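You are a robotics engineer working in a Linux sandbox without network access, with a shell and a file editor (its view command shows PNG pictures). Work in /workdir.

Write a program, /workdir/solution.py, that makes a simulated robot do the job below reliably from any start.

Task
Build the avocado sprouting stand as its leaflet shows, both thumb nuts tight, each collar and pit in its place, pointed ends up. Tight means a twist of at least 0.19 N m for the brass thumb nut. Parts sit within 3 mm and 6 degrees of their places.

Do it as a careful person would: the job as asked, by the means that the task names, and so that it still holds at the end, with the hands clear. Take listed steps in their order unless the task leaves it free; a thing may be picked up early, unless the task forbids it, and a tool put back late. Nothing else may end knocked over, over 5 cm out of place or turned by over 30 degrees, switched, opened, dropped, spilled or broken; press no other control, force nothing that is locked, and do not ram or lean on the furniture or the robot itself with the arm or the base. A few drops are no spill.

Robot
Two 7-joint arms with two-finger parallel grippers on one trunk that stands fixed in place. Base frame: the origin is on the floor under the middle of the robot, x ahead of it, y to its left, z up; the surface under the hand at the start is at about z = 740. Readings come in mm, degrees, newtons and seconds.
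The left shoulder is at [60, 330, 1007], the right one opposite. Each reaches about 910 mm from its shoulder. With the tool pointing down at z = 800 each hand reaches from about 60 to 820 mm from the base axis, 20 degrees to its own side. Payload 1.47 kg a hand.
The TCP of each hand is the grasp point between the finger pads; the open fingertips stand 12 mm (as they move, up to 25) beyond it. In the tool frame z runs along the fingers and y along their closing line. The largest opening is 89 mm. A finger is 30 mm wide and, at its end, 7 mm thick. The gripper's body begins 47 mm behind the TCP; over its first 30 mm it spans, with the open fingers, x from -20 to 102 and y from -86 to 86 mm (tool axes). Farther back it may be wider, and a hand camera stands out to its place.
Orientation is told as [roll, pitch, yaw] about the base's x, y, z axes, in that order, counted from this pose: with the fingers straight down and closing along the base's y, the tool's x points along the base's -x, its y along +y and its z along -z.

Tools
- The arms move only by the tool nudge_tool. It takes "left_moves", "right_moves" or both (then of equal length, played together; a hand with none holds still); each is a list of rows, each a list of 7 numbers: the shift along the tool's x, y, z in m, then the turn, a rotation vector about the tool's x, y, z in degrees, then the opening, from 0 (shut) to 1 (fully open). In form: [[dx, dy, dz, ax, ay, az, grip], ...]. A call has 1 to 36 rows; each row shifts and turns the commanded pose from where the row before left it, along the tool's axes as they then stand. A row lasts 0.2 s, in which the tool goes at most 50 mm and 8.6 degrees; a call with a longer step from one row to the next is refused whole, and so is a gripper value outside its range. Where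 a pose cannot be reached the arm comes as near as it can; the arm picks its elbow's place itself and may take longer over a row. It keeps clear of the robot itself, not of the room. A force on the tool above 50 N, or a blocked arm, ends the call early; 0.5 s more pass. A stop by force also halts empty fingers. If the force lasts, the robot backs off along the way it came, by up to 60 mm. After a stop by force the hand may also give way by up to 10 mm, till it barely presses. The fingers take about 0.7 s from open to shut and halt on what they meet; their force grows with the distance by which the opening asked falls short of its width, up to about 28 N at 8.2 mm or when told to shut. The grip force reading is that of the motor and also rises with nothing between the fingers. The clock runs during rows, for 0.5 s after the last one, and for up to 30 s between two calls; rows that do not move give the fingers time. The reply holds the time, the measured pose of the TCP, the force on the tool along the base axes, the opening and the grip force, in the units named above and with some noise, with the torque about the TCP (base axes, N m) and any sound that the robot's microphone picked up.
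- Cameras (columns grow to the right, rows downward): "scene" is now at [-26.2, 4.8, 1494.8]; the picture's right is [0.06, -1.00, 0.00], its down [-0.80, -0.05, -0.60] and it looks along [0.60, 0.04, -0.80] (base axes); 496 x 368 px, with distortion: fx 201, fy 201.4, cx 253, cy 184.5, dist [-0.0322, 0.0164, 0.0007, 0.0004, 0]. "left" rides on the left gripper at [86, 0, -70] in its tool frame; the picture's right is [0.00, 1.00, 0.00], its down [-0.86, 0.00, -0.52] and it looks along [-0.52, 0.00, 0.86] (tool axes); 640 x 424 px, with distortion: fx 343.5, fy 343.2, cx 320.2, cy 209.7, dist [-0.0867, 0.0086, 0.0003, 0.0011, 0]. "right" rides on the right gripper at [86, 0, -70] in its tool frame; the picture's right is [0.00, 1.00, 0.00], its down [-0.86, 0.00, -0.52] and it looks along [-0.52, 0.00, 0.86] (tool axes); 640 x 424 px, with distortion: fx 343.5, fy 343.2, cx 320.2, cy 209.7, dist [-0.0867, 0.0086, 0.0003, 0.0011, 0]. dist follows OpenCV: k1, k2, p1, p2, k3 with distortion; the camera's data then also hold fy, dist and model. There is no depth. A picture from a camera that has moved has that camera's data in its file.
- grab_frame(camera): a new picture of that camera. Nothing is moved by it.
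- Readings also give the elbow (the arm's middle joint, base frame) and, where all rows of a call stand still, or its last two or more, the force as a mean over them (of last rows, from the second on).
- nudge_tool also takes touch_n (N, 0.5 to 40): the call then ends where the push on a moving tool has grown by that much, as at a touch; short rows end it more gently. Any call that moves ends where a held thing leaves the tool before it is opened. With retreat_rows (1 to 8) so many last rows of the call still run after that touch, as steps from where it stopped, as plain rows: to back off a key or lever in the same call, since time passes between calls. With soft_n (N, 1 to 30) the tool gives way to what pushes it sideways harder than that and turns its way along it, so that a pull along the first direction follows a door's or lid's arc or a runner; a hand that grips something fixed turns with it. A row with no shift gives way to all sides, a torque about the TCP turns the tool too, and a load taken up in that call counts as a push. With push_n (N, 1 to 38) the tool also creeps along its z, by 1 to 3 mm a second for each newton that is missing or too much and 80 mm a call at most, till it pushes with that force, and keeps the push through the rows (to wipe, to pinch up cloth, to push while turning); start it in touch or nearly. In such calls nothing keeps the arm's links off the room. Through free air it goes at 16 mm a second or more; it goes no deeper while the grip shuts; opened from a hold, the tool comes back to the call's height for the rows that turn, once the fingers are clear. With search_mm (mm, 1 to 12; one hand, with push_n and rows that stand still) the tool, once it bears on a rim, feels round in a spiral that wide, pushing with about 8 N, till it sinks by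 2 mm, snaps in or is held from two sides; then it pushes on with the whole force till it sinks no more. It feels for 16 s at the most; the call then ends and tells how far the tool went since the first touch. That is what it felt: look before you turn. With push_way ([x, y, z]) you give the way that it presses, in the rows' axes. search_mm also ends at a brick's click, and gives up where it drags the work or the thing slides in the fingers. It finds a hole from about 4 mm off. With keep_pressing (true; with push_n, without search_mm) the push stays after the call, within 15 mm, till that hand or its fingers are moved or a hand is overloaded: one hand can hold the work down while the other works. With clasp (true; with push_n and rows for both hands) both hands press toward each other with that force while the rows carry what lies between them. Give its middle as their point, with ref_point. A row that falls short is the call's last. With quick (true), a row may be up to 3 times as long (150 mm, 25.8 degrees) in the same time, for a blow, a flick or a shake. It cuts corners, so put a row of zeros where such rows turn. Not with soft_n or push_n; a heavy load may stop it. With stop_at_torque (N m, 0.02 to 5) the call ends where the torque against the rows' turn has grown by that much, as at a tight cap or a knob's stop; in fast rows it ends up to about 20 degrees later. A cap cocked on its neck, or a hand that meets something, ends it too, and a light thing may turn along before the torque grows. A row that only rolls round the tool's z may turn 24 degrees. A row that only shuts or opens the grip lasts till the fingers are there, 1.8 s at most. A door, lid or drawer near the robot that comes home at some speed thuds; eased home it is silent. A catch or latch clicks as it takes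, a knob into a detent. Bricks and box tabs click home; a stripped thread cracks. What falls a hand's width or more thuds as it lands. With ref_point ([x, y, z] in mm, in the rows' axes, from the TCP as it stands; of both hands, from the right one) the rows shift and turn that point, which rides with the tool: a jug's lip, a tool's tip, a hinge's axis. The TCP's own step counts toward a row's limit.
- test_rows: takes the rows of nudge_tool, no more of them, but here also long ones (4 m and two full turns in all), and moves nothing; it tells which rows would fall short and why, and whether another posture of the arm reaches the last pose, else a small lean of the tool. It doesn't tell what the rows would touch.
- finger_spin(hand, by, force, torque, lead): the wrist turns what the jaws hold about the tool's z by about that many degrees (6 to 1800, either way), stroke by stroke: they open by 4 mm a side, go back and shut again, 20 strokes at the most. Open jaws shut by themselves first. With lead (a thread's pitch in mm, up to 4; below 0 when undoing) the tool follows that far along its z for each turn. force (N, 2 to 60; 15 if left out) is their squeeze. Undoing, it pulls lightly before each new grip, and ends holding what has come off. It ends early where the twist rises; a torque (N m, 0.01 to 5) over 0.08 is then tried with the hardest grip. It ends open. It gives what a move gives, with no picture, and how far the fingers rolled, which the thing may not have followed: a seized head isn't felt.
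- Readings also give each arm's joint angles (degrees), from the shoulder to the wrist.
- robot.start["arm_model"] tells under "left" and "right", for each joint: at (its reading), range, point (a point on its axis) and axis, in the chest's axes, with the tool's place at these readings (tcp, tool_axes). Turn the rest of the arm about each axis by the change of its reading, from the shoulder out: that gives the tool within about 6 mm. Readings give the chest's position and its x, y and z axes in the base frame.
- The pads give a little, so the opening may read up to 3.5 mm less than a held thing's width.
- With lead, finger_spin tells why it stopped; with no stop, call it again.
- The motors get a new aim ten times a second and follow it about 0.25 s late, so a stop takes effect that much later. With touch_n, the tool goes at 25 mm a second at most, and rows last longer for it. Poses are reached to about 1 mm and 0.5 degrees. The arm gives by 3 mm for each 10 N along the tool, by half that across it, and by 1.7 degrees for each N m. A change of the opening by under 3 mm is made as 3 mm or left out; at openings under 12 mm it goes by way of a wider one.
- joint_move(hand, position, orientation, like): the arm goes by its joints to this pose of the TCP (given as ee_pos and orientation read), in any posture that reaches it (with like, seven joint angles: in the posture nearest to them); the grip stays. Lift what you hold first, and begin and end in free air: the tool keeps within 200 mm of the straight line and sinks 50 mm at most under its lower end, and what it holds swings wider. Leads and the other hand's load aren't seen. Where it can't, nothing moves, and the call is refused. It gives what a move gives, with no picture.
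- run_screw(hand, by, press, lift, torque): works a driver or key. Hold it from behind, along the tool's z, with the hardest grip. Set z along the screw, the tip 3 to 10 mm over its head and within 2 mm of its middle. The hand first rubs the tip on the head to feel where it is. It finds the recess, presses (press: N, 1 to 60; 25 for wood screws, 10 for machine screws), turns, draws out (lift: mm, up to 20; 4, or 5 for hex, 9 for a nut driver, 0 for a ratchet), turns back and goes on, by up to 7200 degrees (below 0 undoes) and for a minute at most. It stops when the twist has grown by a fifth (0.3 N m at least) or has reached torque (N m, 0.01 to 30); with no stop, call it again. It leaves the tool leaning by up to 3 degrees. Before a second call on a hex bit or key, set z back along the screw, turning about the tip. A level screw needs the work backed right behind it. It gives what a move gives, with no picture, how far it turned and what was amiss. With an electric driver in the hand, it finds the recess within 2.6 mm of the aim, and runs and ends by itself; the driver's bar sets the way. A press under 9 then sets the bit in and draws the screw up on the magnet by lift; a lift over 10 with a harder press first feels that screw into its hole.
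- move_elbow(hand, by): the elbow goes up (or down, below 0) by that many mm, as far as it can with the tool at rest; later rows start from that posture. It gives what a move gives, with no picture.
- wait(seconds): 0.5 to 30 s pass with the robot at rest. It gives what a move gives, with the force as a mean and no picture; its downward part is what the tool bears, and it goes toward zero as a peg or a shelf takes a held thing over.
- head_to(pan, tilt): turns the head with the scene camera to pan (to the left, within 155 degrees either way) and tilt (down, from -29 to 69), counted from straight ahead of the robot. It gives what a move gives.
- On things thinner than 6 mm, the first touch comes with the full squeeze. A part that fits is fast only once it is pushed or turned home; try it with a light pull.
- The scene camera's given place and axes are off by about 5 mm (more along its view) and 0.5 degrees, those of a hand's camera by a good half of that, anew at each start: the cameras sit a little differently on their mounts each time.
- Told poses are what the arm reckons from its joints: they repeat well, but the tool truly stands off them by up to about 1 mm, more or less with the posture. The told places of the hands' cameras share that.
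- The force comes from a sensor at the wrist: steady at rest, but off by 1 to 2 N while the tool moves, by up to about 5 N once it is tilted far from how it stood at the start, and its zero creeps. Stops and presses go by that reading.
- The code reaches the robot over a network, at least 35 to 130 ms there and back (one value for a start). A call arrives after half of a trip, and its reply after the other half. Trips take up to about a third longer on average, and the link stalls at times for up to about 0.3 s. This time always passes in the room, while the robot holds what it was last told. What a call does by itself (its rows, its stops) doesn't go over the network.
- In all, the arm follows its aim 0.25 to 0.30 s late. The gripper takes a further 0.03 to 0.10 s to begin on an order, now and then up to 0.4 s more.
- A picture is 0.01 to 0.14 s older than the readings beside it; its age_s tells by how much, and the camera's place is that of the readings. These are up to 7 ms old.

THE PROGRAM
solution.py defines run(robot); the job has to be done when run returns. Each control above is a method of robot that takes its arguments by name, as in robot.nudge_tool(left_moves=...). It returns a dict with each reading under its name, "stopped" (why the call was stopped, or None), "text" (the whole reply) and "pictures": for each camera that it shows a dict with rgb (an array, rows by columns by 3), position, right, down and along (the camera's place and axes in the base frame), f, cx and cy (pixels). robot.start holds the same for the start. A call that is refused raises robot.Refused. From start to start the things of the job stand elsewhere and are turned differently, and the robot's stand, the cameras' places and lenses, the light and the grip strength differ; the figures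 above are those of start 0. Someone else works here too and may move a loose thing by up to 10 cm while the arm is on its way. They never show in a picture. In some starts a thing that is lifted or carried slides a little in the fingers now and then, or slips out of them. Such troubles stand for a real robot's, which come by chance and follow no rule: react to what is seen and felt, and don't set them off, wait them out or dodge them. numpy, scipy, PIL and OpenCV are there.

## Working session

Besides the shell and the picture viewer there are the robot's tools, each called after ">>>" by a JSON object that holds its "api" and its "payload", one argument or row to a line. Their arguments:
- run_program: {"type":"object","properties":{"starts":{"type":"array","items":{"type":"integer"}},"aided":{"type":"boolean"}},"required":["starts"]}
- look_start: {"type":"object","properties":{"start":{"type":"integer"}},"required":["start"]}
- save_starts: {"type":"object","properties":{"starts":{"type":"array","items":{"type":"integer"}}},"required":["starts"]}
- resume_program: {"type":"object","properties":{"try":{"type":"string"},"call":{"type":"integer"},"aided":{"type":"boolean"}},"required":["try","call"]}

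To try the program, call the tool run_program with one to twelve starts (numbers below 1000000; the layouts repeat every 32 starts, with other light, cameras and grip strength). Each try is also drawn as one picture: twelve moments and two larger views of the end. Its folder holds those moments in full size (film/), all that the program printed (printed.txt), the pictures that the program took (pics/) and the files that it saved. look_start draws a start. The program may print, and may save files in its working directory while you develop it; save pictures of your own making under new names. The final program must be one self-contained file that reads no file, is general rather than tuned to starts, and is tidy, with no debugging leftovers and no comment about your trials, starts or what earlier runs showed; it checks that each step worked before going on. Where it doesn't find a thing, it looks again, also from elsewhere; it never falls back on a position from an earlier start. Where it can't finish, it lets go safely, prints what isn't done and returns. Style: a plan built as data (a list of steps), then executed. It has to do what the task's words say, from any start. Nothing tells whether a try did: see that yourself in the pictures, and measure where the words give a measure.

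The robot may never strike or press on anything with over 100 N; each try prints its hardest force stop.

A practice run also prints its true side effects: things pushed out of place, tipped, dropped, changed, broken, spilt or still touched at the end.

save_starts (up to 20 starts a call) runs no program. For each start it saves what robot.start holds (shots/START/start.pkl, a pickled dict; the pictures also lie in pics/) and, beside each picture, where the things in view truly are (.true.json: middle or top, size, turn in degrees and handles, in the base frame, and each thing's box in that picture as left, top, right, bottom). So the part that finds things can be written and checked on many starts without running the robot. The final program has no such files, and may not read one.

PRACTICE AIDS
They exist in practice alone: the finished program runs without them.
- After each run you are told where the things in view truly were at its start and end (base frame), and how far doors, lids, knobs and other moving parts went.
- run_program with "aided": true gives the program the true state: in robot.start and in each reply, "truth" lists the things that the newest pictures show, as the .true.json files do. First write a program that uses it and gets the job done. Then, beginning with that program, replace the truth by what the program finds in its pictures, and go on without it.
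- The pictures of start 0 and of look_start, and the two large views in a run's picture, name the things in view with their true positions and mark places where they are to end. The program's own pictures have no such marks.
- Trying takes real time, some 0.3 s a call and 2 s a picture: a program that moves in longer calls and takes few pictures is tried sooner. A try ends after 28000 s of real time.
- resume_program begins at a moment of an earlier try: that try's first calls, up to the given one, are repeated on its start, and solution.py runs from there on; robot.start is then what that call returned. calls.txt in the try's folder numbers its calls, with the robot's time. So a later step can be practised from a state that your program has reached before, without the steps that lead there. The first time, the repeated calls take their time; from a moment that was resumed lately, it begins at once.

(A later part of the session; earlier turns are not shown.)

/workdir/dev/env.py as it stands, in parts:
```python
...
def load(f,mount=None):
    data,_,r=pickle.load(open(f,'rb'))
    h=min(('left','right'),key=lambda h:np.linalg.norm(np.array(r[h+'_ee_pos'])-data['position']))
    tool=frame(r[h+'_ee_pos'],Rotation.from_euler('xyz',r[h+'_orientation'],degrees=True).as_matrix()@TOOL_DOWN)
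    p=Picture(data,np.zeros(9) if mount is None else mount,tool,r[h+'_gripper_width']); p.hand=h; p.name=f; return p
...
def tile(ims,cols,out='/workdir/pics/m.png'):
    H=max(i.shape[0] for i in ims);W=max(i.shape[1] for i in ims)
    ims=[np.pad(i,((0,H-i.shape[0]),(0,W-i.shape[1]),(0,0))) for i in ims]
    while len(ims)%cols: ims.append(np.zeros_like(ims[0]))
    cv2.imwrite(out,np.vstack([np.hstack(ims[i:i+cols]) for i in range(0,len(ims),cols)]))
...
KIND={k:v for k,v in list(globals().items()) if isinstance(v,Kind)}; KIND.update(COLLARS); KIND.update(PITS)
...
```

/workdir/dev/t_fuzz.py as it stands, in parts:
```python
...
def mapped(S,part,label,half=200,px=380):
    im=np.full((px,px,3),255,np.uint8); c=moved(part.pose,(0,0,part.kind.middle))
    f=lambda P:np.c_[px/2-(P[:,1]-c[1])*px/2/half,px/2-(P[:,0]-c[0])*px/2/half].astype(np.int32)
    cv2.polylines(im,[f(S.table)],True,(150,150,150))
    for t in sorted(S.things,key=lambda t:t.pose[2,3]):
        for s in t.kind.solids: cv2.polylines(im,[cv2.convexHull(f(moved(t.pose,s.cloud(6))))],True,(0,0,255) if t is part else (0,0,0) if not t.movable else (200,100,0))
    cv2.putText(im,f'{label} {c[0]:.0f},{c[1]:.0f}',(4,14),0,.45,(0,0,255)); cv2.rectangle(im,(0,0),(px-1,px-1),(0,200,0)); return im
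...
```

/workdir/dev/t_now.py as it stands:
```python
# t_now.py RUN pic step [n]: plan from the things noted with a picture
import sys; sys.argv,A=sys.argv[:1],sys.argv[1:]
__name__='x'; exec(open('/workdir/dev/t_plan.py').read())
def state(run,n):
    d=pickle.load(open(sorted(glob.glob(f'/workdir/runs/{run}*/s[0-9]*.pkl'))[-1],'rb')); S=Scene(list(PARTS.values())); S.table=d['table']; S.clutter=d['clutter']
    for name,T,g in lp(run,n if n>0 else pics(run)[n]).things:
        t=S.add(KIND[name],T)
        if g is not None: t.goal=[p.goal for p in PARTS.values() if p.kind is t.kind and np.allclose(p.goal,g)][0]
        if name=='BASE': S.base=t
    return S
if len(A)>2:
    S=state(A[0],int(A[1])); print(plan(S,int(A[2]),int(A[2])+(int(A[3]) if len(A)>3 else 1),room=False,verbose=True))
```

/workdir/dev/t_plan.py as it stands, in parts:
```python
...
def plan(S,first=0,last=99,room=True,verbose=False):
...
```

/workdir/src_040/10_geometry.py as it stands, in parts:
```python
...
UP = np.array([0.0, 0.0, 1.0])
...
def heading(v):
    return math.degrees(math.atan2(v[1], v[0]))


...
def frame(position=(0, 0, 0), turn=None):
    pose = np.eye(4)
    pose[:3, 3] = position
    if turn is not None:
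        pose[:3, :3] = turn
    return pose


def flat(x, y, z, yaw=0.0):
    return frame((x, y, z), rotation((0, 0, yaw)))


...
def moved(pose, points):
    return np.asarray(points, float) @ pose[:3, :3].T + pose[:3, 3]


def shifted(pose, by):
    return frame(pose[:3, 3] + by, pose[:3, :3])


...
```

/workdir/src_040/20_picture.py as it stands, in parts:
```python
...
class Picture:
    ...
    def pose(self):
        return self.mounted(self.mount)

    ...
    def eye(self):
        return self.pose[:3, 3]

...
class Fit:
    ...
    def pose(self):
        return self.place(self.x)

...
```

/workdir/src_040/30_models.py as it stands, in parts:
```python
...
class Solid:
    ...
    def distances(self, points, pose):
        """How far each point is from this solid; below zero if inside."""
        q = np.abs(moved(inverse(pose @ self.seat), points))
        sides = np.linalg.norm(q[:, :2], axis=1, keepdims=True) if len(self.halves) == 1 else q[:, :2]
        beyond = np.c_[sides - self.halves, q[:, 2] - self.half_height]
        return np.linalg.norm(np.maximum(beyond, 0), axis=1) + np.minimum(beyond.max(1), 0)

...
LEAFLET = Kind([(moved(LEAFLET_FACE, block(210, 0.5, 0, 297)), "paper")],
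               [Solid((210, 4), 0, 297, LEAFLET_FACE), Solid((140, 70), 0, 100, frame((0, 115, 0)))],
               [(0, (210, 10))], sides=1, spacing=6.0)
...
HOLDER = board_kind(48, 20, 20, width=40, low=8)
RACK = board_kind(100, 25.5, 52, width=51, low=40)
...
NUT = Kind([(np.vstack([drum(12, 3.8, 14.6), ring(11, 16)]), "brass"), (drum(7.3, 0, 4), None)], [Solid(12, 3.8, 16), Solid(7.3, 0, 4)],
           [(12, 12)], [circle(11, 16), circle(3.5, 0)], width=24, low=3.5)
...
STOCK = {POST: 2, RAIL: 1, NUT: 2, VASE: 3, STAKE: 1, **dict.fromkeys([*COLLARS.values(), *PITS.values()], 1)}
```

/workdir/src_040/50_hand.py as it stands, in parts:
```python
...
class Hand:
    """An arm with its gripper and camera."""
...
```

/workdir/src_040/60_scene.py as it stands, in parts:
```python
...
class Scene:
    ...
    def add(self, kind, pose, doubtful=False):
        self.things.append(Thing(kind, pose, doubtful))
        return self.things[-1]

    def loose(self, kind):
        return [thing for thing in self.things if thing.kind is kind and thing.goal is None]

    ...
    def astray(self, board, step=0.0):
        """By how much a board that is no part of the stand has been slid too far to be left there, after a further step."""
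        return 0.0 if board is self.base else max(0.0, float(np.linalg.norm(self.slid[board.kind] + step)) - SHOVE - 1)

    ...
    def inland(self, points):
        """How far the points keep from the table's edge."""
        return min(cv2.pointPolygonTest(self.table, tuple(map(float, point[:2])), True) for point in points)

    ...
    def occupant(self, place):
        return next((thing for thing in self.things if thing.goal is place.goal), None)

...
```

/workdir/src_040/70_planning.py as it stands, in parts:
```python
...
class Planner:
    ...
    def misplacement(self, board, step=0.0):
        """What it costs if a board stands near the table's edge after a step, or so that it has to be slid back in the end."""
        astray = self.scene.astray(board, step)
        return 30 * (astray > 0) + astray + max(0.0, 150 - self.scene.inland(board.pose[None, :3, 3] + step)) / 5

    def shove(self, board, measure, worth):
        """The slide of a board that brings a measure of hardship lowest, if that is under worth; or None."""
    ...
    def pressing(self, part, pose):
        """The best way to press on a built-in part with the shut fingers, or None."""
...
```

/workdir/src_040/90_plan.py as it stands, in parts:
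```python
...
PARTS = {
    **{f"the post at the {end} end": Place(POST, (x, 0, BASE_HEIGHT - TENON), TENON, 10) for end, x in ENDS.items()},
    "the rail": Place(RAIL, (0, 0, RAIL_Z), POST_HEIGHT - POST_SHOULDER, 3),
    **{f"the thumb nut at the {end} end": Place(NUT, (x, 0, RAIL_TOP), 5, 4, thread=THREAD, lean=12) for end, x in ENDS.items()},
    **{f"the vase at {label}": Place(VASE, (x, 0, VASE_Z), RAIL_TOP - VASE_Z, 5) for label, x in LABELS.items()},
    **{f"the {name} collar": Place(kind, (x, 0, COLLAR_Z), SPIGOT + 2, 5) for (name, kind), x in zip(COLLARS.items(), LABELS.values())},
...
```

```bash
cd /workdir && cat src/80_building.py
```

```text
# ---------------------------------------------------------------- handling

# Squeeze (N) and twist (N m) of each spin. Weak fingers slip on a nut, so later spins ask for less, but always for more than tight.
NUT_SPINS = ((25, 0.24), (25, 0.24), (15, 0.24), (15, 0.22), (15, 0.21), (15, 0.205))


def next_peck(misses):
    """Where a hole most likely is that was expected at the origin and was not hit at these spots."""
    spots = np.dstack(np.meshgrid(*[np.arange(-5, 5.1, 0.25)] * 2))
    chance = (1 + np.sum(spots ** 2, 2) / 3) ** -2.5
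    for miss in misses:
        chance *= 1 - 0.85 * np.exp(-(np.linalg.norm(spots - miss, axis=2) / 0.85) ** 4)
    return spots.reshape(-1, 2)[ndimage.gaussian_filter(chance, 2.5).argmax()]


class Builder(Lookout):
    """Carries out the steps with both hands."""

    step = ""

    # ---- taking up

    def grasp(self, move):
        """Look at a thing from close by and close the fingers on it."""
        hand, part, stance, grip = move.hand, move.part, move.pick, move.grip
        hand.asked = stance.opening
        self.go(hand, hand.within_reach(shifted(stance.tool, 55 * stance.way), 3))
        shift = self.look_at(hand, part)
        if shift is None:
            raise self.lose(part, "the part is not where it was seen")
        if shift > 8:
            raise Trouble("the part has shifted")
        in_collar = part.kind.layer == "pit" and part.pose[2, 3] > TABLE + COLLAR_Z
        tool = shifted(part.pose @ flat(0, 0, 0, stance.turn) @ grip.tool, RIM_ROOM * in_collar * UP)
        hand.way_out = stance.way
        hand.move(shifted(tool, 40 * stance.way))
        if hand.move(tool, touch_n=6) and hand.pose[2, 3] > tool[2, 3] + 2 or np.linalg.norm((hand.pose - tool)[:3, 3]) > 5:
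            raise self.lose(part, "the hand met something on the way down")
        if (self.look_at(hand, part) or 0) > 4:
            raise Trouble("the part has shifted")
        if not self.close_on(hand, part):
            raise self.lose(part, "the fingers did not close on the part")

    def close_on(self, hand, part):
        """Close the fingers on a thing. Gives whether they have got it; if not, they open again."""
        before, opening, width = hand.pose, hand.asked, self.scene.kind_of(part).width
        hand.set_opening(width - 10)
        if -5 < hand.opening - width < 3 and gap(hand.pose, before) <= 3:
            return True
        hand.set_opening(opening)
        return False

    def take(self, move):
        """Grip a part and see how it lies between the pads."""
        hand, part, stance, grip = move.hand, move.part, move.pick, move.grip
        self.grasp(move)
        pad = hand.pad()
        slip = inverse(pad) @ inverse(hand.pose) @ part.pose @ flat(0, 0, 0, stance.turn) @ grip.tool @ pad
        free = float(part.kind.layer == "pit")
        hand.part, hand.way_out = part, None
        hand.hold = pad @ offset(as_six(slip) * (1, 0, 1, free, 1, free)) @ inverse(pad) @ inverse(grip.tool)
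        picture = hand.picture()
        level, agreement = self.measure_hold(hand, picture, 1.5, 0.05, 0.05)
        anyhow, better = self.measure_hold(hand, picture, 4, 5, 6)
        hand.hold = anyhow if better > agreement + 0.25 else hand.hold if picture.flat else level
        hand.first_sight = self.measure_hold(hand, picture, 0.05, 5, 3)[0]
        part.pose = hand.pose @ hand.hold
        hand.origin = part.pose, stance

    def take_over(self, move):
        """Have the other hand fetch the overturned rail and hold it up on end, and grip it from behind."""
        giver, hand, rail = move.fetch.hand, move.hand, move.part
        self.take(move.fetch)
        self.pull_out(giver)
        self.go(giver, giver.meeting)
        self.watch_hold(giver, giver.picture())
        rail.pose = giver.pose @ giver.hold
        righted = rail.pose @ frame(RAIL_THICKNESS * UP, rotation((180, 0, 0)))
        tool = righted @ move.grip.tool
        hand.asked = FULL_OPENING
        self.travel(hand, shifted(tool, -55 * tool[:3, 2]))
        hand.way_out = -tool[:3, 2]
        if hand.move(tool, touch_n=8) or not self.close_on(hand, rail):
            self.withdraw(hand)
            self.check_grip(giver)
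            raise Trouble("the rail does not pass from hand to hand")
        self.let_go(giver, FULL_OPENING, -giver.pose[:3, 2])
        hand.part, hand.hold, hand.origin, hand.way_out = rail, inverse(hand.pose) @ righted, giver.origin, None
        rail.overturned = False
        hand.hold = hand.first_sight = self.measure_hold(hand, hand.picture(), 3, 3, 3)[0]
        self.park(giver)
        self.travel(hand, frame(hand.aim[:3, 3], tool_turn(90 * hand.side)))

    def measure_hold(self, hand, picture, level, down, pitch):
        """Fit the held part to a picture of the hand's own camera, given how far it may have gone between the pads."""
        pad = hand.pad()
        egg = 10.0 if hand.part.kind is PITS["leafy"] else 1.0
        pitch = 0.05 if hand.part.kind is NUT else pitch
        fit = Fit([picture], hand.part.kind.all_edges, lambda x: picture.tool @ pad @ offset(x) @ inverse(pad) @ hand.hold,
                  (level, 0.2, down, 0.15 * egg, pitch, 0.15 * egg)).pin_down(30)
        fit.x *= np.array((1, 0, 1, egg > 1, 1, egg > 1)) * (fit.agreement > 0.25)
        return inverse(picture.tool) @ fit.pose, fit.agreement

    def watch_hold(self, hand, picture):
        """Notice whether the held part has slid in the fingers, by how its picture has changed since it was gripped."""
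        cloud = hand.part.kind.cloud
        sunk, agreement = self.measure_hold(hand, picture, 0.05, 5, 3)
        anyhow, better = self.measure_hold(hand, picture, 4, 5, 6)
        if better > agreement + 0.2:
            hand.hold = hand.first_sight = anyhow
        elif min(np.linalg.norm(moved(sunk, cloud) - moved(hold, cloud), axis=1).mean() for hold in (hand.first_sight, hand.hold)) > 1.2:
            hand.hold, hand.first_sight = sunk @ inverse(hand.first_sight) @ hand.hold, sunk

    def sight_tip(self, hand, picture, height=None):
        """Swing the held stake about the pads till its tip lies where it shows against the rail, at its height or a known one."""
        pose, pad = picture.tool @ hand.hold, (picture.tool @ hand.pad())[:3, 3]
        ahead = unit((picture.eye - pose[:3, 3]) * (1, 1, 0))
        along, across = np.arange(-30, 24, 0.25), np.arange(-6, 6.1, 0.25)
        pixels = picture.pixels(pose[:3, 3] + along[:, None, None] * ahead + across[:, None] * np.cross(ahead, UP))
        straw = picture.sample(picture.layer("straw"), pixels, -1.0)
        stretches = ndimage.find_objects(ndimage.label(straw[:, len(across) // 2] > 0.13)[0])
        length, end = max(((rows.stop - rows.start, rows.stop) for rows, in stretches), default=(0, 0))
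        if length > 20 and end < len(along) and straw[end - 20:end + 8].min() > -0.5:
            middle = round(np.average(np.arange(len(across)), weights=np.maximum(straw[end - 14] - 0.12, 0)))
            tip = picture.on_level(pixels[end - 8, middle], pose[2, 3] if height is None else height)
            top = moved(pose, (0, 0, (pad - pose[:3, 3]) @ pose[:3, 2]))
            hand.hold = inverse(picture.tool) @ frame(tip, swing(pose[:3, 2], top - tip) @ pose[:3, :3])

    # ---- setting down

    def hover(self, hand, pose, aside=0.0):
        """Carry the held part over a pose, or so far in front of that, and see how it is held by now. Gives the picture."""
        rise = max(self.planner.rise(hand.part, pose), 20) + aside / 5
        self.go(hand, shifted(pose @ inverse(hand.hold), (-aside, 0, rise)))
        picture = hand.picture()
        if hand.part.kind is not STAKE:
            self.watch_hold(hand, picture)
        return picture

    def lower(self, hand, seat, depth, push, slack=2.5):
        """Lower the held part to its seat and peck about on each rim that it meets. Gives whether it got there."""
        aim, height, misses, pivot = seat, depth, [], None
        for _ in range(16):
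            tool = aim @ inverse(hand.hold)
            above = shifted(tool, (height + 4) * UP)
            corner = shifted(hand.aim, (above[2, 3] - hand.aim[2, 3]) * UP) if misses else shifted(above, (hand.aim[2, 3] - above[2, 3]) * UP)
            self.check_grip(hand, hand.play(hand.line(hand.aim, corner, 20.0) + hand.line(corner, above, 20.0)))
            self.check_grip(hand, hand.move(shifted(tool, -6 * UP), 2.0, touch_n=push))
            part = hand.pose @ hand.hold
            before, height = height, part[2, 3] - seat[2, 3]
            if height < slack:
                return True
            if height < before - 12 and hand.part.kind in (VASE, STAKE):
                misses, pivot = [], moved(part, (0, 0, depth - height - RAIL_THICKNESS / 2))
                if hand.part.kind is VASE:
                    pivot[:2] = (pivot[:2] + seat[:2, 3]) / 2
            if hand.part.kind is STAKE and -2.5 < part[2, 3] - TABLE - RAIL_TOP < 12:
                self.sight_tip(hand, hand.picture(), TABLE + RAIL_TOP)
                part, height = hand.pose @ hand.hold, depth
            misses.append(part[:2, 3] - seat[:2, 3])
            aim = shifted(seat, (*next_peck(misses), 0))
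            if pivot is not None:
                aim[:3, :3] = swing(seat[:3, 2], pivot - aim[:3, 3] - height * UP) @ seat[:3, :3]
        return False

    def poise(self, hand, seat):
        """Bring the held pit just over its seat, so exactly that it will not roll as it drops in. Gives whether it got there."""
        tool = shifted(seat, PIT_DROP * UP) @ inverse(hand.hold)
        hand.move(shifted(tool, (hand.aim[2, 3] - tool[2, 3]) * UP))
        free = hand.force[2]
        touched = hand.move(shifted(tool, 5 * UP), 4.0, touch_n=4)
        self.check_grip(hand, touched)
        for attempt in range(0 if touched else 12):
            self.check_grip(hand, hand.play([shifted(tool, 5 * UP), shifted(tool, 2 * UP), tool]))
            miss = gap(hand.pose @ hand.hold @ frame((0, 0, PIT_BELLY)), seat)
            if miss < 0.22 + 0.035 * attempt or hand.force[2] > free + 5:
                return miss < 1.5
        return False

    def let_go(self, hand, opening, way):
        part, hand.part = hand.part, None
        part.pose = hand.pose @ hand.hold
        hand.set_opening(opening)
        hand.way_out = way
        self.withdraw(hand)

    def withdraw(self, hand):
        if hand.way_out is not None:
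            hand.move(hand.within_reach(shifted(hand.aim, 55 * hand.way_out), 3), 20.0)
            hand.way_out = None

    def set_down(self, hand, pose, stance):
        """Put the held part on the table, or back where it came from."""
        part = hand.part
        self.hover(hand, pose)
        depth = self.planner.rise(part, pose) + TURNING_ROOM
        self.lower(hand, shifted(pose, -TURNING_ROOM * UP), depth, 3, slack=TURNING_ROOM + 8)
        self.let_go(hand, stance.opening, stance.way)
        part.pose = frame((*part.pose[:2, 3], pose[2, 3]), pose[:3, :3])
        part.doubtful = max(tilt(pose), tilt(hand.origin[0])) > 2 or not part.kind.stands

    def tighten(self, hand):
        """Run the held nut down its stud till the twist rises, and let go of it."""
        wrist, nut, tight = hand.joints[6], hand.part, False
        nut.pose, hand.part, hand.way_out, hand.asked = hand.pose @ hand.hold, None, UP, 50
        for force, torque in NUT_SPINS:
            stopped = self.link.call("finger_spin", hand=hand.name, by=1800, force=force, torque=torque, lead=1.0)["stopped"]
            if stopped and "slip" not in stopped:
                tight = "torque asked for" in stopped
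                break
        hand.aim = hand.pose
        hand.set_opening(50)
        self.withdraw(hand)
        back = (hand.joints[6] - wrist) * hand.side
        hand.play([hand.aim @ flat(0, 0, 0, back * share) for share in (0.25, 0.5, 0.75, 1)])
        if not tight:
            nut.doubtful = self.scene.base.doubtful = True
            raise Trouble("the nut does not get tight")

    def bring_in(self, move, place):
        """Bring the held part into its place."""
        hand = move.hand

        def seat():
            return self.scene.base.pose @ place.goal @ flat(0, 0, place.thread, move.place.turn)

        for _ in range(3):
            self.pull_out(hand)
            picture = self.hover(hand, seat(), 75.0 * (place.kind in (RAIL, VASE)))
            self.check_stand(picture)
            if place.kind is STAKE:
                self.sight_tip(hand, picture)
            if place.kind.layer == "pit":
                if self.poise(hand, self.measure_collar(place.goal, [picture]) @ flat(0, 0, 0, move.place.turn)):
                    return
            elif self.lower(hand, seat(), place.depth, place.push, place.slack):
                return
        raise Trouble("the part does not go into its place")

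    def put_in(self, move, place):
        """Put a part in its place, let go of it and see that it sits right. A nut may be on its stud already."""
        hand, part = move.hand, move.part
        if move.fetch:
            self.take_over(move)
        else:
            self.take(move)
        seat = self.scene.base.pose @ place.goal
        if not (place.thread and gap(part.pose, seat) < 3 and part.pose[2, 3] < seat[2, 3] + place.thread + 1):
            self.bring_in(move, place)
        if place.thread:
            self.tighten(hand)
        else:
            self.let_go(hand, move.place.opening, move.place.way)
        part.goal, self.stand_just_found = place.goal, False
        self.confirm(part, place.lean, hand)

    def slide(self, move):
        """Grip a board and slide it over the table. What lay against it may roll."""
        hand, board = move.hand, move.part
        step, lying = (move.goal - board.pose)[:3, 3], self.scene.neighbours([board.pose @ frame((x, 0, 0)) for x in (-90, 0, 90)], board)
        self.grasp(move)
        start = hand.pose
        hand.move(shifted(hand.aim, step), 4.0, touch_n=15)
        step = (hand.pose - start)[:3, 3] * (1, 1, 0)
        self.scene.carry(board, shifted(board.pose, step))
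        self.scene.slid[board.kind] += step
        for part in lying:
            part.doubtful |= tilt(part.pose) > 45
        hand.set_opening(move.place.opening)
        hand.way_out = move.place.way
        self.withdraw(hand)
        if self.look_at(hand, board) is None:
            raise self.lose(board, "the board is not where it was slid to")

    def put_aside(self, move):
        """Carry out a move that does not end in a place of the stand."""
        if not move.part.movable:
            return self.slide(move)
        self.take(move)
        self.pull_out(move.hand)
        self.set_down(move.hand, move.goal @ flat(0, 0, 0, move.place.turn), move.place)

    def pull_out(self, hand):
        """Lift the held part till it is free; a tall one that leans in a hole comes out along its axis."""
        pose = hand.pose @ hand.hold
        way = pose[:3, 2] if tilt(pose) < 30 and hand.part.kind.height > 60 else UP
        self.check_grip(hand, hand.move(shifted(hand.aim, self.planner.rise(hand.part, pose) * way), 12.0))

    def recover(self):
        """Get the hands free; a part that one of them still holds goes back to where it came from."""
        for hand in self.hands:
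            for by_way_of_parking in (False, True):
                with contextlib.suppress(Trouble):
                    if hand.part:
                        self.pull_out(hand)
                        if by_way_of_parking:
                            self.park(hand)
                        self.set_down(hand, *hand.origin)
            if hand.part:
                hand.move(shifted(hand.aim, (TABLE - moved(hand.pose @ hand.hold, hand.part.kind.cloud)[:, 2].min() - 5) * UP), touch_n=3)
                hand.part.doubtful = True
                self.let_go(hand, hand.origin[1].opening, hand.origin[1].way)
            self.withdraw(hand)

    # ---- whole steps

    def persist(self, attempt):
        """Repeat an attempt till it tells that the step is done; after each trouble the hands are freed first."""
        troubles = []
        for _ in range(30):
            try:
                if self.scene.base.doubtful:
                    self.find_stand()
                if attempt():
                    return
            except MISHAPS as trouble:
                print(f"Trouble with {self.step}: {trouble}.")
                troubles.append(str(trouble))
                self.recover()
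                if troubles.count(troubles[-1]) > 7:
                    break
        raise Trouble(troubles[-1] if troubles else "the part is never free to be put in")

    def make_room(self):
        """Put aside the parts that the growing stand would hem in."""

        def attempt():
            self.look_for(self.scene.places[0].kind)
            move = self.planner.room_making(self.scene.places)
            if move:
                self.put_aside(move)
            return not move

        self.persist(attempt)

    def build_in(self, place):
        """Get a part of the right kind into a place, in as many moves as that takes."""

        def attempt():
            if self.scene.occupant(place):
                self.confirm(self.scene.occupant(place), place.lean)
                return True
            self.look_for(place.kind)
            parts = self.scene.loose(place.kind)
            move = self.planner.next_move(parts, self.scene.base.pose @ place.goal, place.kind is NUT)
            if not move:
                for part in parts + self.scene.neighbours([part.pose for part in parts], None)[:len(parts) + 2]:
                    part.doubtful = True
                raise Trouble("no hand can get at the part")
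            if move.final:
                self.put_in(move, place)
            else:
                self.put_aside(move)
            return move.final

        self.persist(attempt)

    def press_home(self, place):
        """Press on a nut with the shut fingers and feel that it is down: a part that jams in the rail may draw it up with its posts."""

        def attempt():
            move = self.planner.pressing(self.scene.occupant(place), self.scene.base.pose @ place.goal)
            if not move:
                raise Trouble("no hand can get at the nut")
            hand, stance = move.hand, move.pick
            hand.asked = 0.0
            self.go(hand, shifted(stance.tool, 40 * stance.way))
            self.check_stand(hand.picture())
            tool = self.scene.base.pose @ place.goal @ flat(0, 0, 0, stance.turn) @ move.grip.tool
            hand.way_out = stance.way
            hand.move(shifted(tool, 12 * UP))
            hand.move(shifted(tool, -10 * UP), 2.0, touch_n=12)
            if abs(hand.pose[2, 3] - tool[2, 3]) > 3:
                raise Trouble("the posts are not down in the base")
            self.withdraw(hand)
            return True

        self.persist(attempt)

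    def put_back(self):
        """Slide the rack and the posts' holder back if they had to go far."""

        def attempt():
            for board in self.scene.loose(RACK) + self.scene.loose(HOLDER):
                if self.scene.astray(board) > 3:
                    move = self.planner.shove(board, lambda limit: 0.0, self.planner.misplacement(board))
                    if not move:
                        raise Trouble("a board cannot be slid back")
                    self.slide(move)
                    return False
            return True

        self.persist(attempt)

    def check_all(self, places):
        """Look at these places once more. If a part has to be put in again, the others are checked anew after it."""
        pending = list(places)
        for _ in range(6 * len(places)):
            place = pending.pop(0)
            try:
                self.confirm(self.scene.occupant(place), place.lean + 0.7)
            except Trouble:
                self.build_in(place)
                pending = [other for other in places if other is not place]
            if not pending:
                return
        raise Trouble("the parts keep shifting each other")

    def clear_off(self):
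        self.recover()
        for hand in self.hands:
            self.park(hand)
```

```bash
cd /workdir && cat > dev/t_dist.py <<'P'
import sys; sys.argv=sys.argv[:1]
__name__='x'; exec(open('/workdir/dev/t_plan.py').read())
def latest(s):
    for f in sorted(glob.glob('/workdir/runs/0[2-9]*/r00.pkl'),reverse=True)+sorted(glob.glob('/workdir/runs/01[4-9]*/r00.pkl'),reverse=True)+sorted(glob.glob('/workdir/runs/01[4-9]*/s00.pkl'))+glob.glob('/workdir/scenes/*/s00.pkl'):
        if int(f.split('start')[-1].split('/')[0])%32==s: return f
out={}
for s in range(32):
    f=latest(s)
    if not f: print(s,'none'); continue
    d=pickle.load(open(f,'rb')); out[s]=d
    T={}
    for n,v in d['things']: T.setdefault(n,[]).append(v['pose'])
    lf=T['LEAFLET'][0][:2,3]; rk=T['RACK'][0][:2,3]; l=T['leafy'][0] if 'leafy' in T else np.eye(4)
    print(s,f[-22:],len(d['things']),'lf',lf.round(),'rest',(T['REST'][0][:2,3]-[0,lf[1]]).round() if 'REST' in T else None,'rack',(rk-[0,lf[1]]).round(),'leafy-rack',(moved(l,(0,0,17))[:2]-rk).round(),round(heading(l[:3,2])),[n for n in KIND if KIND[n] in STOCK and len(T.get(n,[]))!=STOCK[KIND[n]]])
pickle.dump(out,open('/workdir/dev/layouts.pkl','wb'))
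P
python dev/t_dist.py
```

```text
0 s/039_start320/r00.pkl 20 lf [805.  43.] rest [524.   3.] rack [ 743. -304.] leafy-rack [-229.    3.] 19 []
1 s/039_start321/r00.pkl 19 lf [812.  75.] rest [494. -42.] rack [ 746. -288.] leafy-rack [ 17. 352.] -90 ['NUT']
2 s/039_start322/r00.pkl 21 lf [803.  15.] rest [499. -19.] rack [ 723. -315.] leafy-rack [-237.   14.] 55 []
3 s/039_start323/r00.pkl 21 lf [807.  90.] rest [499.  23.] rack [ 715. -265.] leafy-rack [-10. 336.] -21 []
4 s/032_start260/r00.pkl 21 lf [777.  28.] rest [526. -29.] rack [ 754. -293.] leafy-rack [45. 38.] 110 []
5 s/026_start229/r00.pkl 21 lf [813.  -5.] rest [526.   3.] rack [ 678. -288.] leafy-rack [-87. 104.] 171 []
6 s/032_start262/r00.pkl 20 lf [810. -19.] rest [472.  19.] rack [ 740. -278.] leafy-rack [ -8. 184.] 106 []
7 s/032_start263/r00.pkl 20 lf [ 804. -108.] rest [505.   6.] rack [ 714. -294.] leafy-rack [ 69. -22.] -82 ['teal']
8 s/026_start232/r00.pkl 21 lf [805. -43.] rest [527.  -5.] rack [ 731. -309.] leafy-rack [  67. -106.] -124 []
9 s/025_start201/r00.pkl 20 lf [805.  39.] rest [514.   5.] rack [ 747. -286.] leafy-rack [-51. -11.] 113 []
10 s/032_start266/r00.pkl 20 lf [806.  38.] rest [535.   7.] rack [ 734. -261.] leafy-rack [190.  32.] 48 []
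11 s/026_start235/r00.pkl 21 lf [802. -37.] rest [523.  20.] rack [ 725. -261.] leafy-rack [-266.   59.] 145 []
12 s/026_start236/r00.pkl 21 lf [805. -93.] rest [510.  81.] rack [ 737. -216.] leafy-rack [-129.  130.] -90 []
13 s/025_start205/r00.pkl 21 lf [803.  -7.] rest [478. -15.] rack [ 733. -268.] leafy-rack [  5. 194.] 82 []
14 s/026_start238/r00.pkl 21 lf [805. -59.] rest [498. -33.] rack [ 746. -290.] leafy-rack [-49.  82.] -96 []
15 s/026_start239/r00.pkl 20 lf [812.  -1.] rest [525.  15.] rack [ 742. -292.] leafy-rack [ 56. -11.] 85 []
16 s/027_start240/r00.pkl 21 lf [808. -49.] rest [525. -48.] rack [ 718. -346.] leafy-rack [110. -42.] 114 []
17 s/027_start241/r00.pkl 21 lf [815. -71.] rest [499.  15.] rack [ 739. -291.] leafy-rack [-15. 260.] 94 []
18 s/027_start242/r00.pkl 20 lf [802. -58.] rest [531. -18.] rack [ 729. -288.] leafy-rack [-86.  -3.] 94 ['white']
19 s/027_start243/r00.pkl 20 lf [806. -11.] rest [525.   8.] rack [ 732. -299.] leafy-rack [119.  56.] -129 ['teal']
20 s/027_start244/r00.pkl 21 lf [805. -61.] rest [513.  13.] rack [ 712. -283.] leafy-rack [-48. -61.] -90 []
21 s/027_start245/r00.pkl 20 lf [805.  -8.] rest [486.  23.] rack [ 725. -284.] leafy-rack [-55.   4.] -107 ['NUT']
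22 s/027_start246/r00.pkl 20 lf [807.  76.] rest [525.  22.] rack [ 741. -270.] leafy-rack [103. -16.] -116 ['white']
23 s/030_start247/r00.pkl 21 lf [813.  85.] rest [526.  13.] rack [ 727. -293.] leafy-rack [-143.  109.] 169 []
24 s/030_start248/r00.pkl 20 lf [812. -35.] rest [541.  58.] rack [ 718. -209.] leafy-rack [-285.  177.] 100 []
25 s/037_start313/r00.pkl 20 lf [802. -20.] rest [522.  25.] rack [ 741. -274.] leafy-rack [-101.   64.] 43 []
26 s/030_start250/r00.pkl 21 lf [804.  62.] rest [ 529. -133.] rack [ 746. -392.] leafy-rack [-366.  114.] -57 []
27 s/030_start251/r00.pkl 21 lf [812.  78.] rest [478.  14.] rack [ 742. -273.] leafy-rack [-111.  -55.] 109 []
28 s/039_start316/r00.pkl 20 lf [810.  53.] rest [526.  -5.] rack [ 744. -288.] leafy-rack [  0. 222.] -79 []
29 s/039_start317/r00.pkl 20 lf [811. -38.] rest [523.  44.] rack [ 724. -261.] leafy-rack [112. -47.] 118 []
30 s/039_start318/r00.pkl 21 lf [811.  90.] rest [517.  -3.] rack [ 747. -301.] leafy-rack [-115.  104.] 76 []
31 s/039_start319/r00.pkl 20 lf [806. 204.] rest [522. -48.] rack [ 742. -298.] leafy-rack [ 83. -96.] -84 []
```

```bash
cd /workdir && cat > dev/t_mix.py <<'P'
# t_mix.py first count [-v] | t_mix.py a,b,c [-v]: whole jobs planned offline on reshuffled layouts; failures are drawn to pics/m.png
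import sys; sys.argv,M=sys.argv[:1],sys.argv[1:]
exec(open('/workdir/dev/t_fuzz.py').read())
LAY=pickle.load(open('/workdir/dev/layouts.pkl','rb'))
def poses(d,n): return [v['pose'] for m,v in d['things'] if m==n]
def mixed(seed):
    g=np.random.default_rng([seed,77]); d=LAY[int(g.integers(32))]; S=Scene(list(PARTS.values())); S.table=d['table']; S.clutter=d.get('clutter',S.clutter)
    for n,v in d['things']:
        if n in('BASE','REST','HOLDER','POST','RACK','bare','sprouted','STAKE','LEAFLET','RAIL'):
            t=S.add(KIND[n],v['pose'])
            if n=='BASE': S.base=t
    for n in ('VASE',)*3+('NUT',)*2+('white','teal','yellow','leafy'):
        for _ in range(500):
            e=LAY[int(g.integers(32))]; P=poses(e,n)
            if not P: continue
            P=P[g.integers(len(P))]; ref='RACK' if n=='leafy' else 'LEAFLET'
            step=(poses(d,ref)[0]-poses(e,ref)[0])[:3,3]*((1,1,0) if n=='leafy' else (0,1,0))+np.r_[g.normal(0,20,2),0]
            c=moved(P,(0,0,17))*(1,1,0); P=shifted(frame(c)@flat(0,0,0,g.normal(0,20))@frame(-c)@P,step)
            k=KIND[n]
            if min(S.distances(moved(P,k.cloud)+1.5*UP).values(),default=9)>0.5 and S.inland(P[None,:3,3])>40: S.add(k,P); break
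        else: raise Exception('no room')
    return S
def whole(seed):
    S=mixed(seed); im=mapped(S,S.base,str(seed),480,500); txt=plan(S)
    PL=Planner(S,[Hand(L0,'left',1),Hand(L0,'right',-1)])
    for b in S.loose(RACK)+S.loose(HOLDER):
        for _ in range(3):
            if S.astray(b)>3:
                m=PL.shove(b,lambda l:0.,PL.misplacement(b)); txt+=' BACK'+(do(PL,m) if m else ' FAIL')
    for pl in S.places:
        if pl.kind is NUT and not PL.pressing(S.occupant(pl),S.base.pose@pl.goal): txt+=' FAIL press'
    ok=not any(w in txt for w in('FAIL','LOOP','NOROUTE'))
    if not ok or '-v' in M: print(seed,'ok  ' if ok else 'BAD ',txt,flush=True)
    return seed,ok,im
whole.__module__='__main__'
if M:
    import multiprocessing as mp
    todo=[int(x) for x in M[0].split(',') if x] if ',' in M[0] else range(int(M[0]),int(M[0])+int(M[1]))
    with mp.Pool(os.cpu_count()) as P: R=P.map(whole,todo,1)
    print(sum(r[1] for r in R),'of',len(R)); bad=[r[2] for r in R if not r[1]][:12]
    if bad: tile(bad,3)
P
export OMP_NUM_THREADS=1 OPENBLAS_NUM_THREADS=1; time timeout 560 python dev/t_mix.py 0 10 -v
```

```text
1 ok   VASE>T:l-0/0c54 leaf:r-34/60c64 [7s max 1]
2 ok   leaf:r-34/60c61 [5s max 1]
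0 ok   ROOM BASE>T:r15/15c47[20.  0.] RACK>T:r-0/-0c30[-35.  20.] leaf:r-23/70c75 [29s max 19]
3 ok   leaf>T:r10/-5c144 leaf:l-30/60c58 [22s max 16]
4 ok   leaf>T:r-11/-10c111 leaf:r-30/60c57 [12s max 6]
6 ok   leaf>T:r6/10c141 leaf:l-30/60c58 [21s max 15]
5 ok   RACK>T:r-0/-0c80[-20. -35.] leaf>T:r-15/-10c132 leaf:r-30/60c57 STAK:r30/30c113 [40s max 22]
8 ok   leaf>T:r7/10c85 leaf:r-30/60c58 [12s max 5]
7 ok   NUT>T:l-10/-10c59 RACK>T:r-0/-0c21[ 0. 20.] leaf:r-32/60c70 [29s max 19]
9 ok   RACK>T:r0/0c36[-40.   0.] leaf>T:r5/10c97 leaf:r-30/60c57 [33s max 22]
10 of 10
real	2m2.771s
user	3m34.118s
sys	0m0.187s
```

```bash
cd /workdir; export OMP_NUM_THREADS=1 OPENBLAS_NUM_THREADS=1; time python dev/t_mix.py 10 150 > /workdir/dev/mix1.txt 2>&1; cat /workdir/dev/mix1.txt
```

```text
Still running in the background as job /tmp/bash_jobs.1000/2f0ee718df54 (pid 13781).
```

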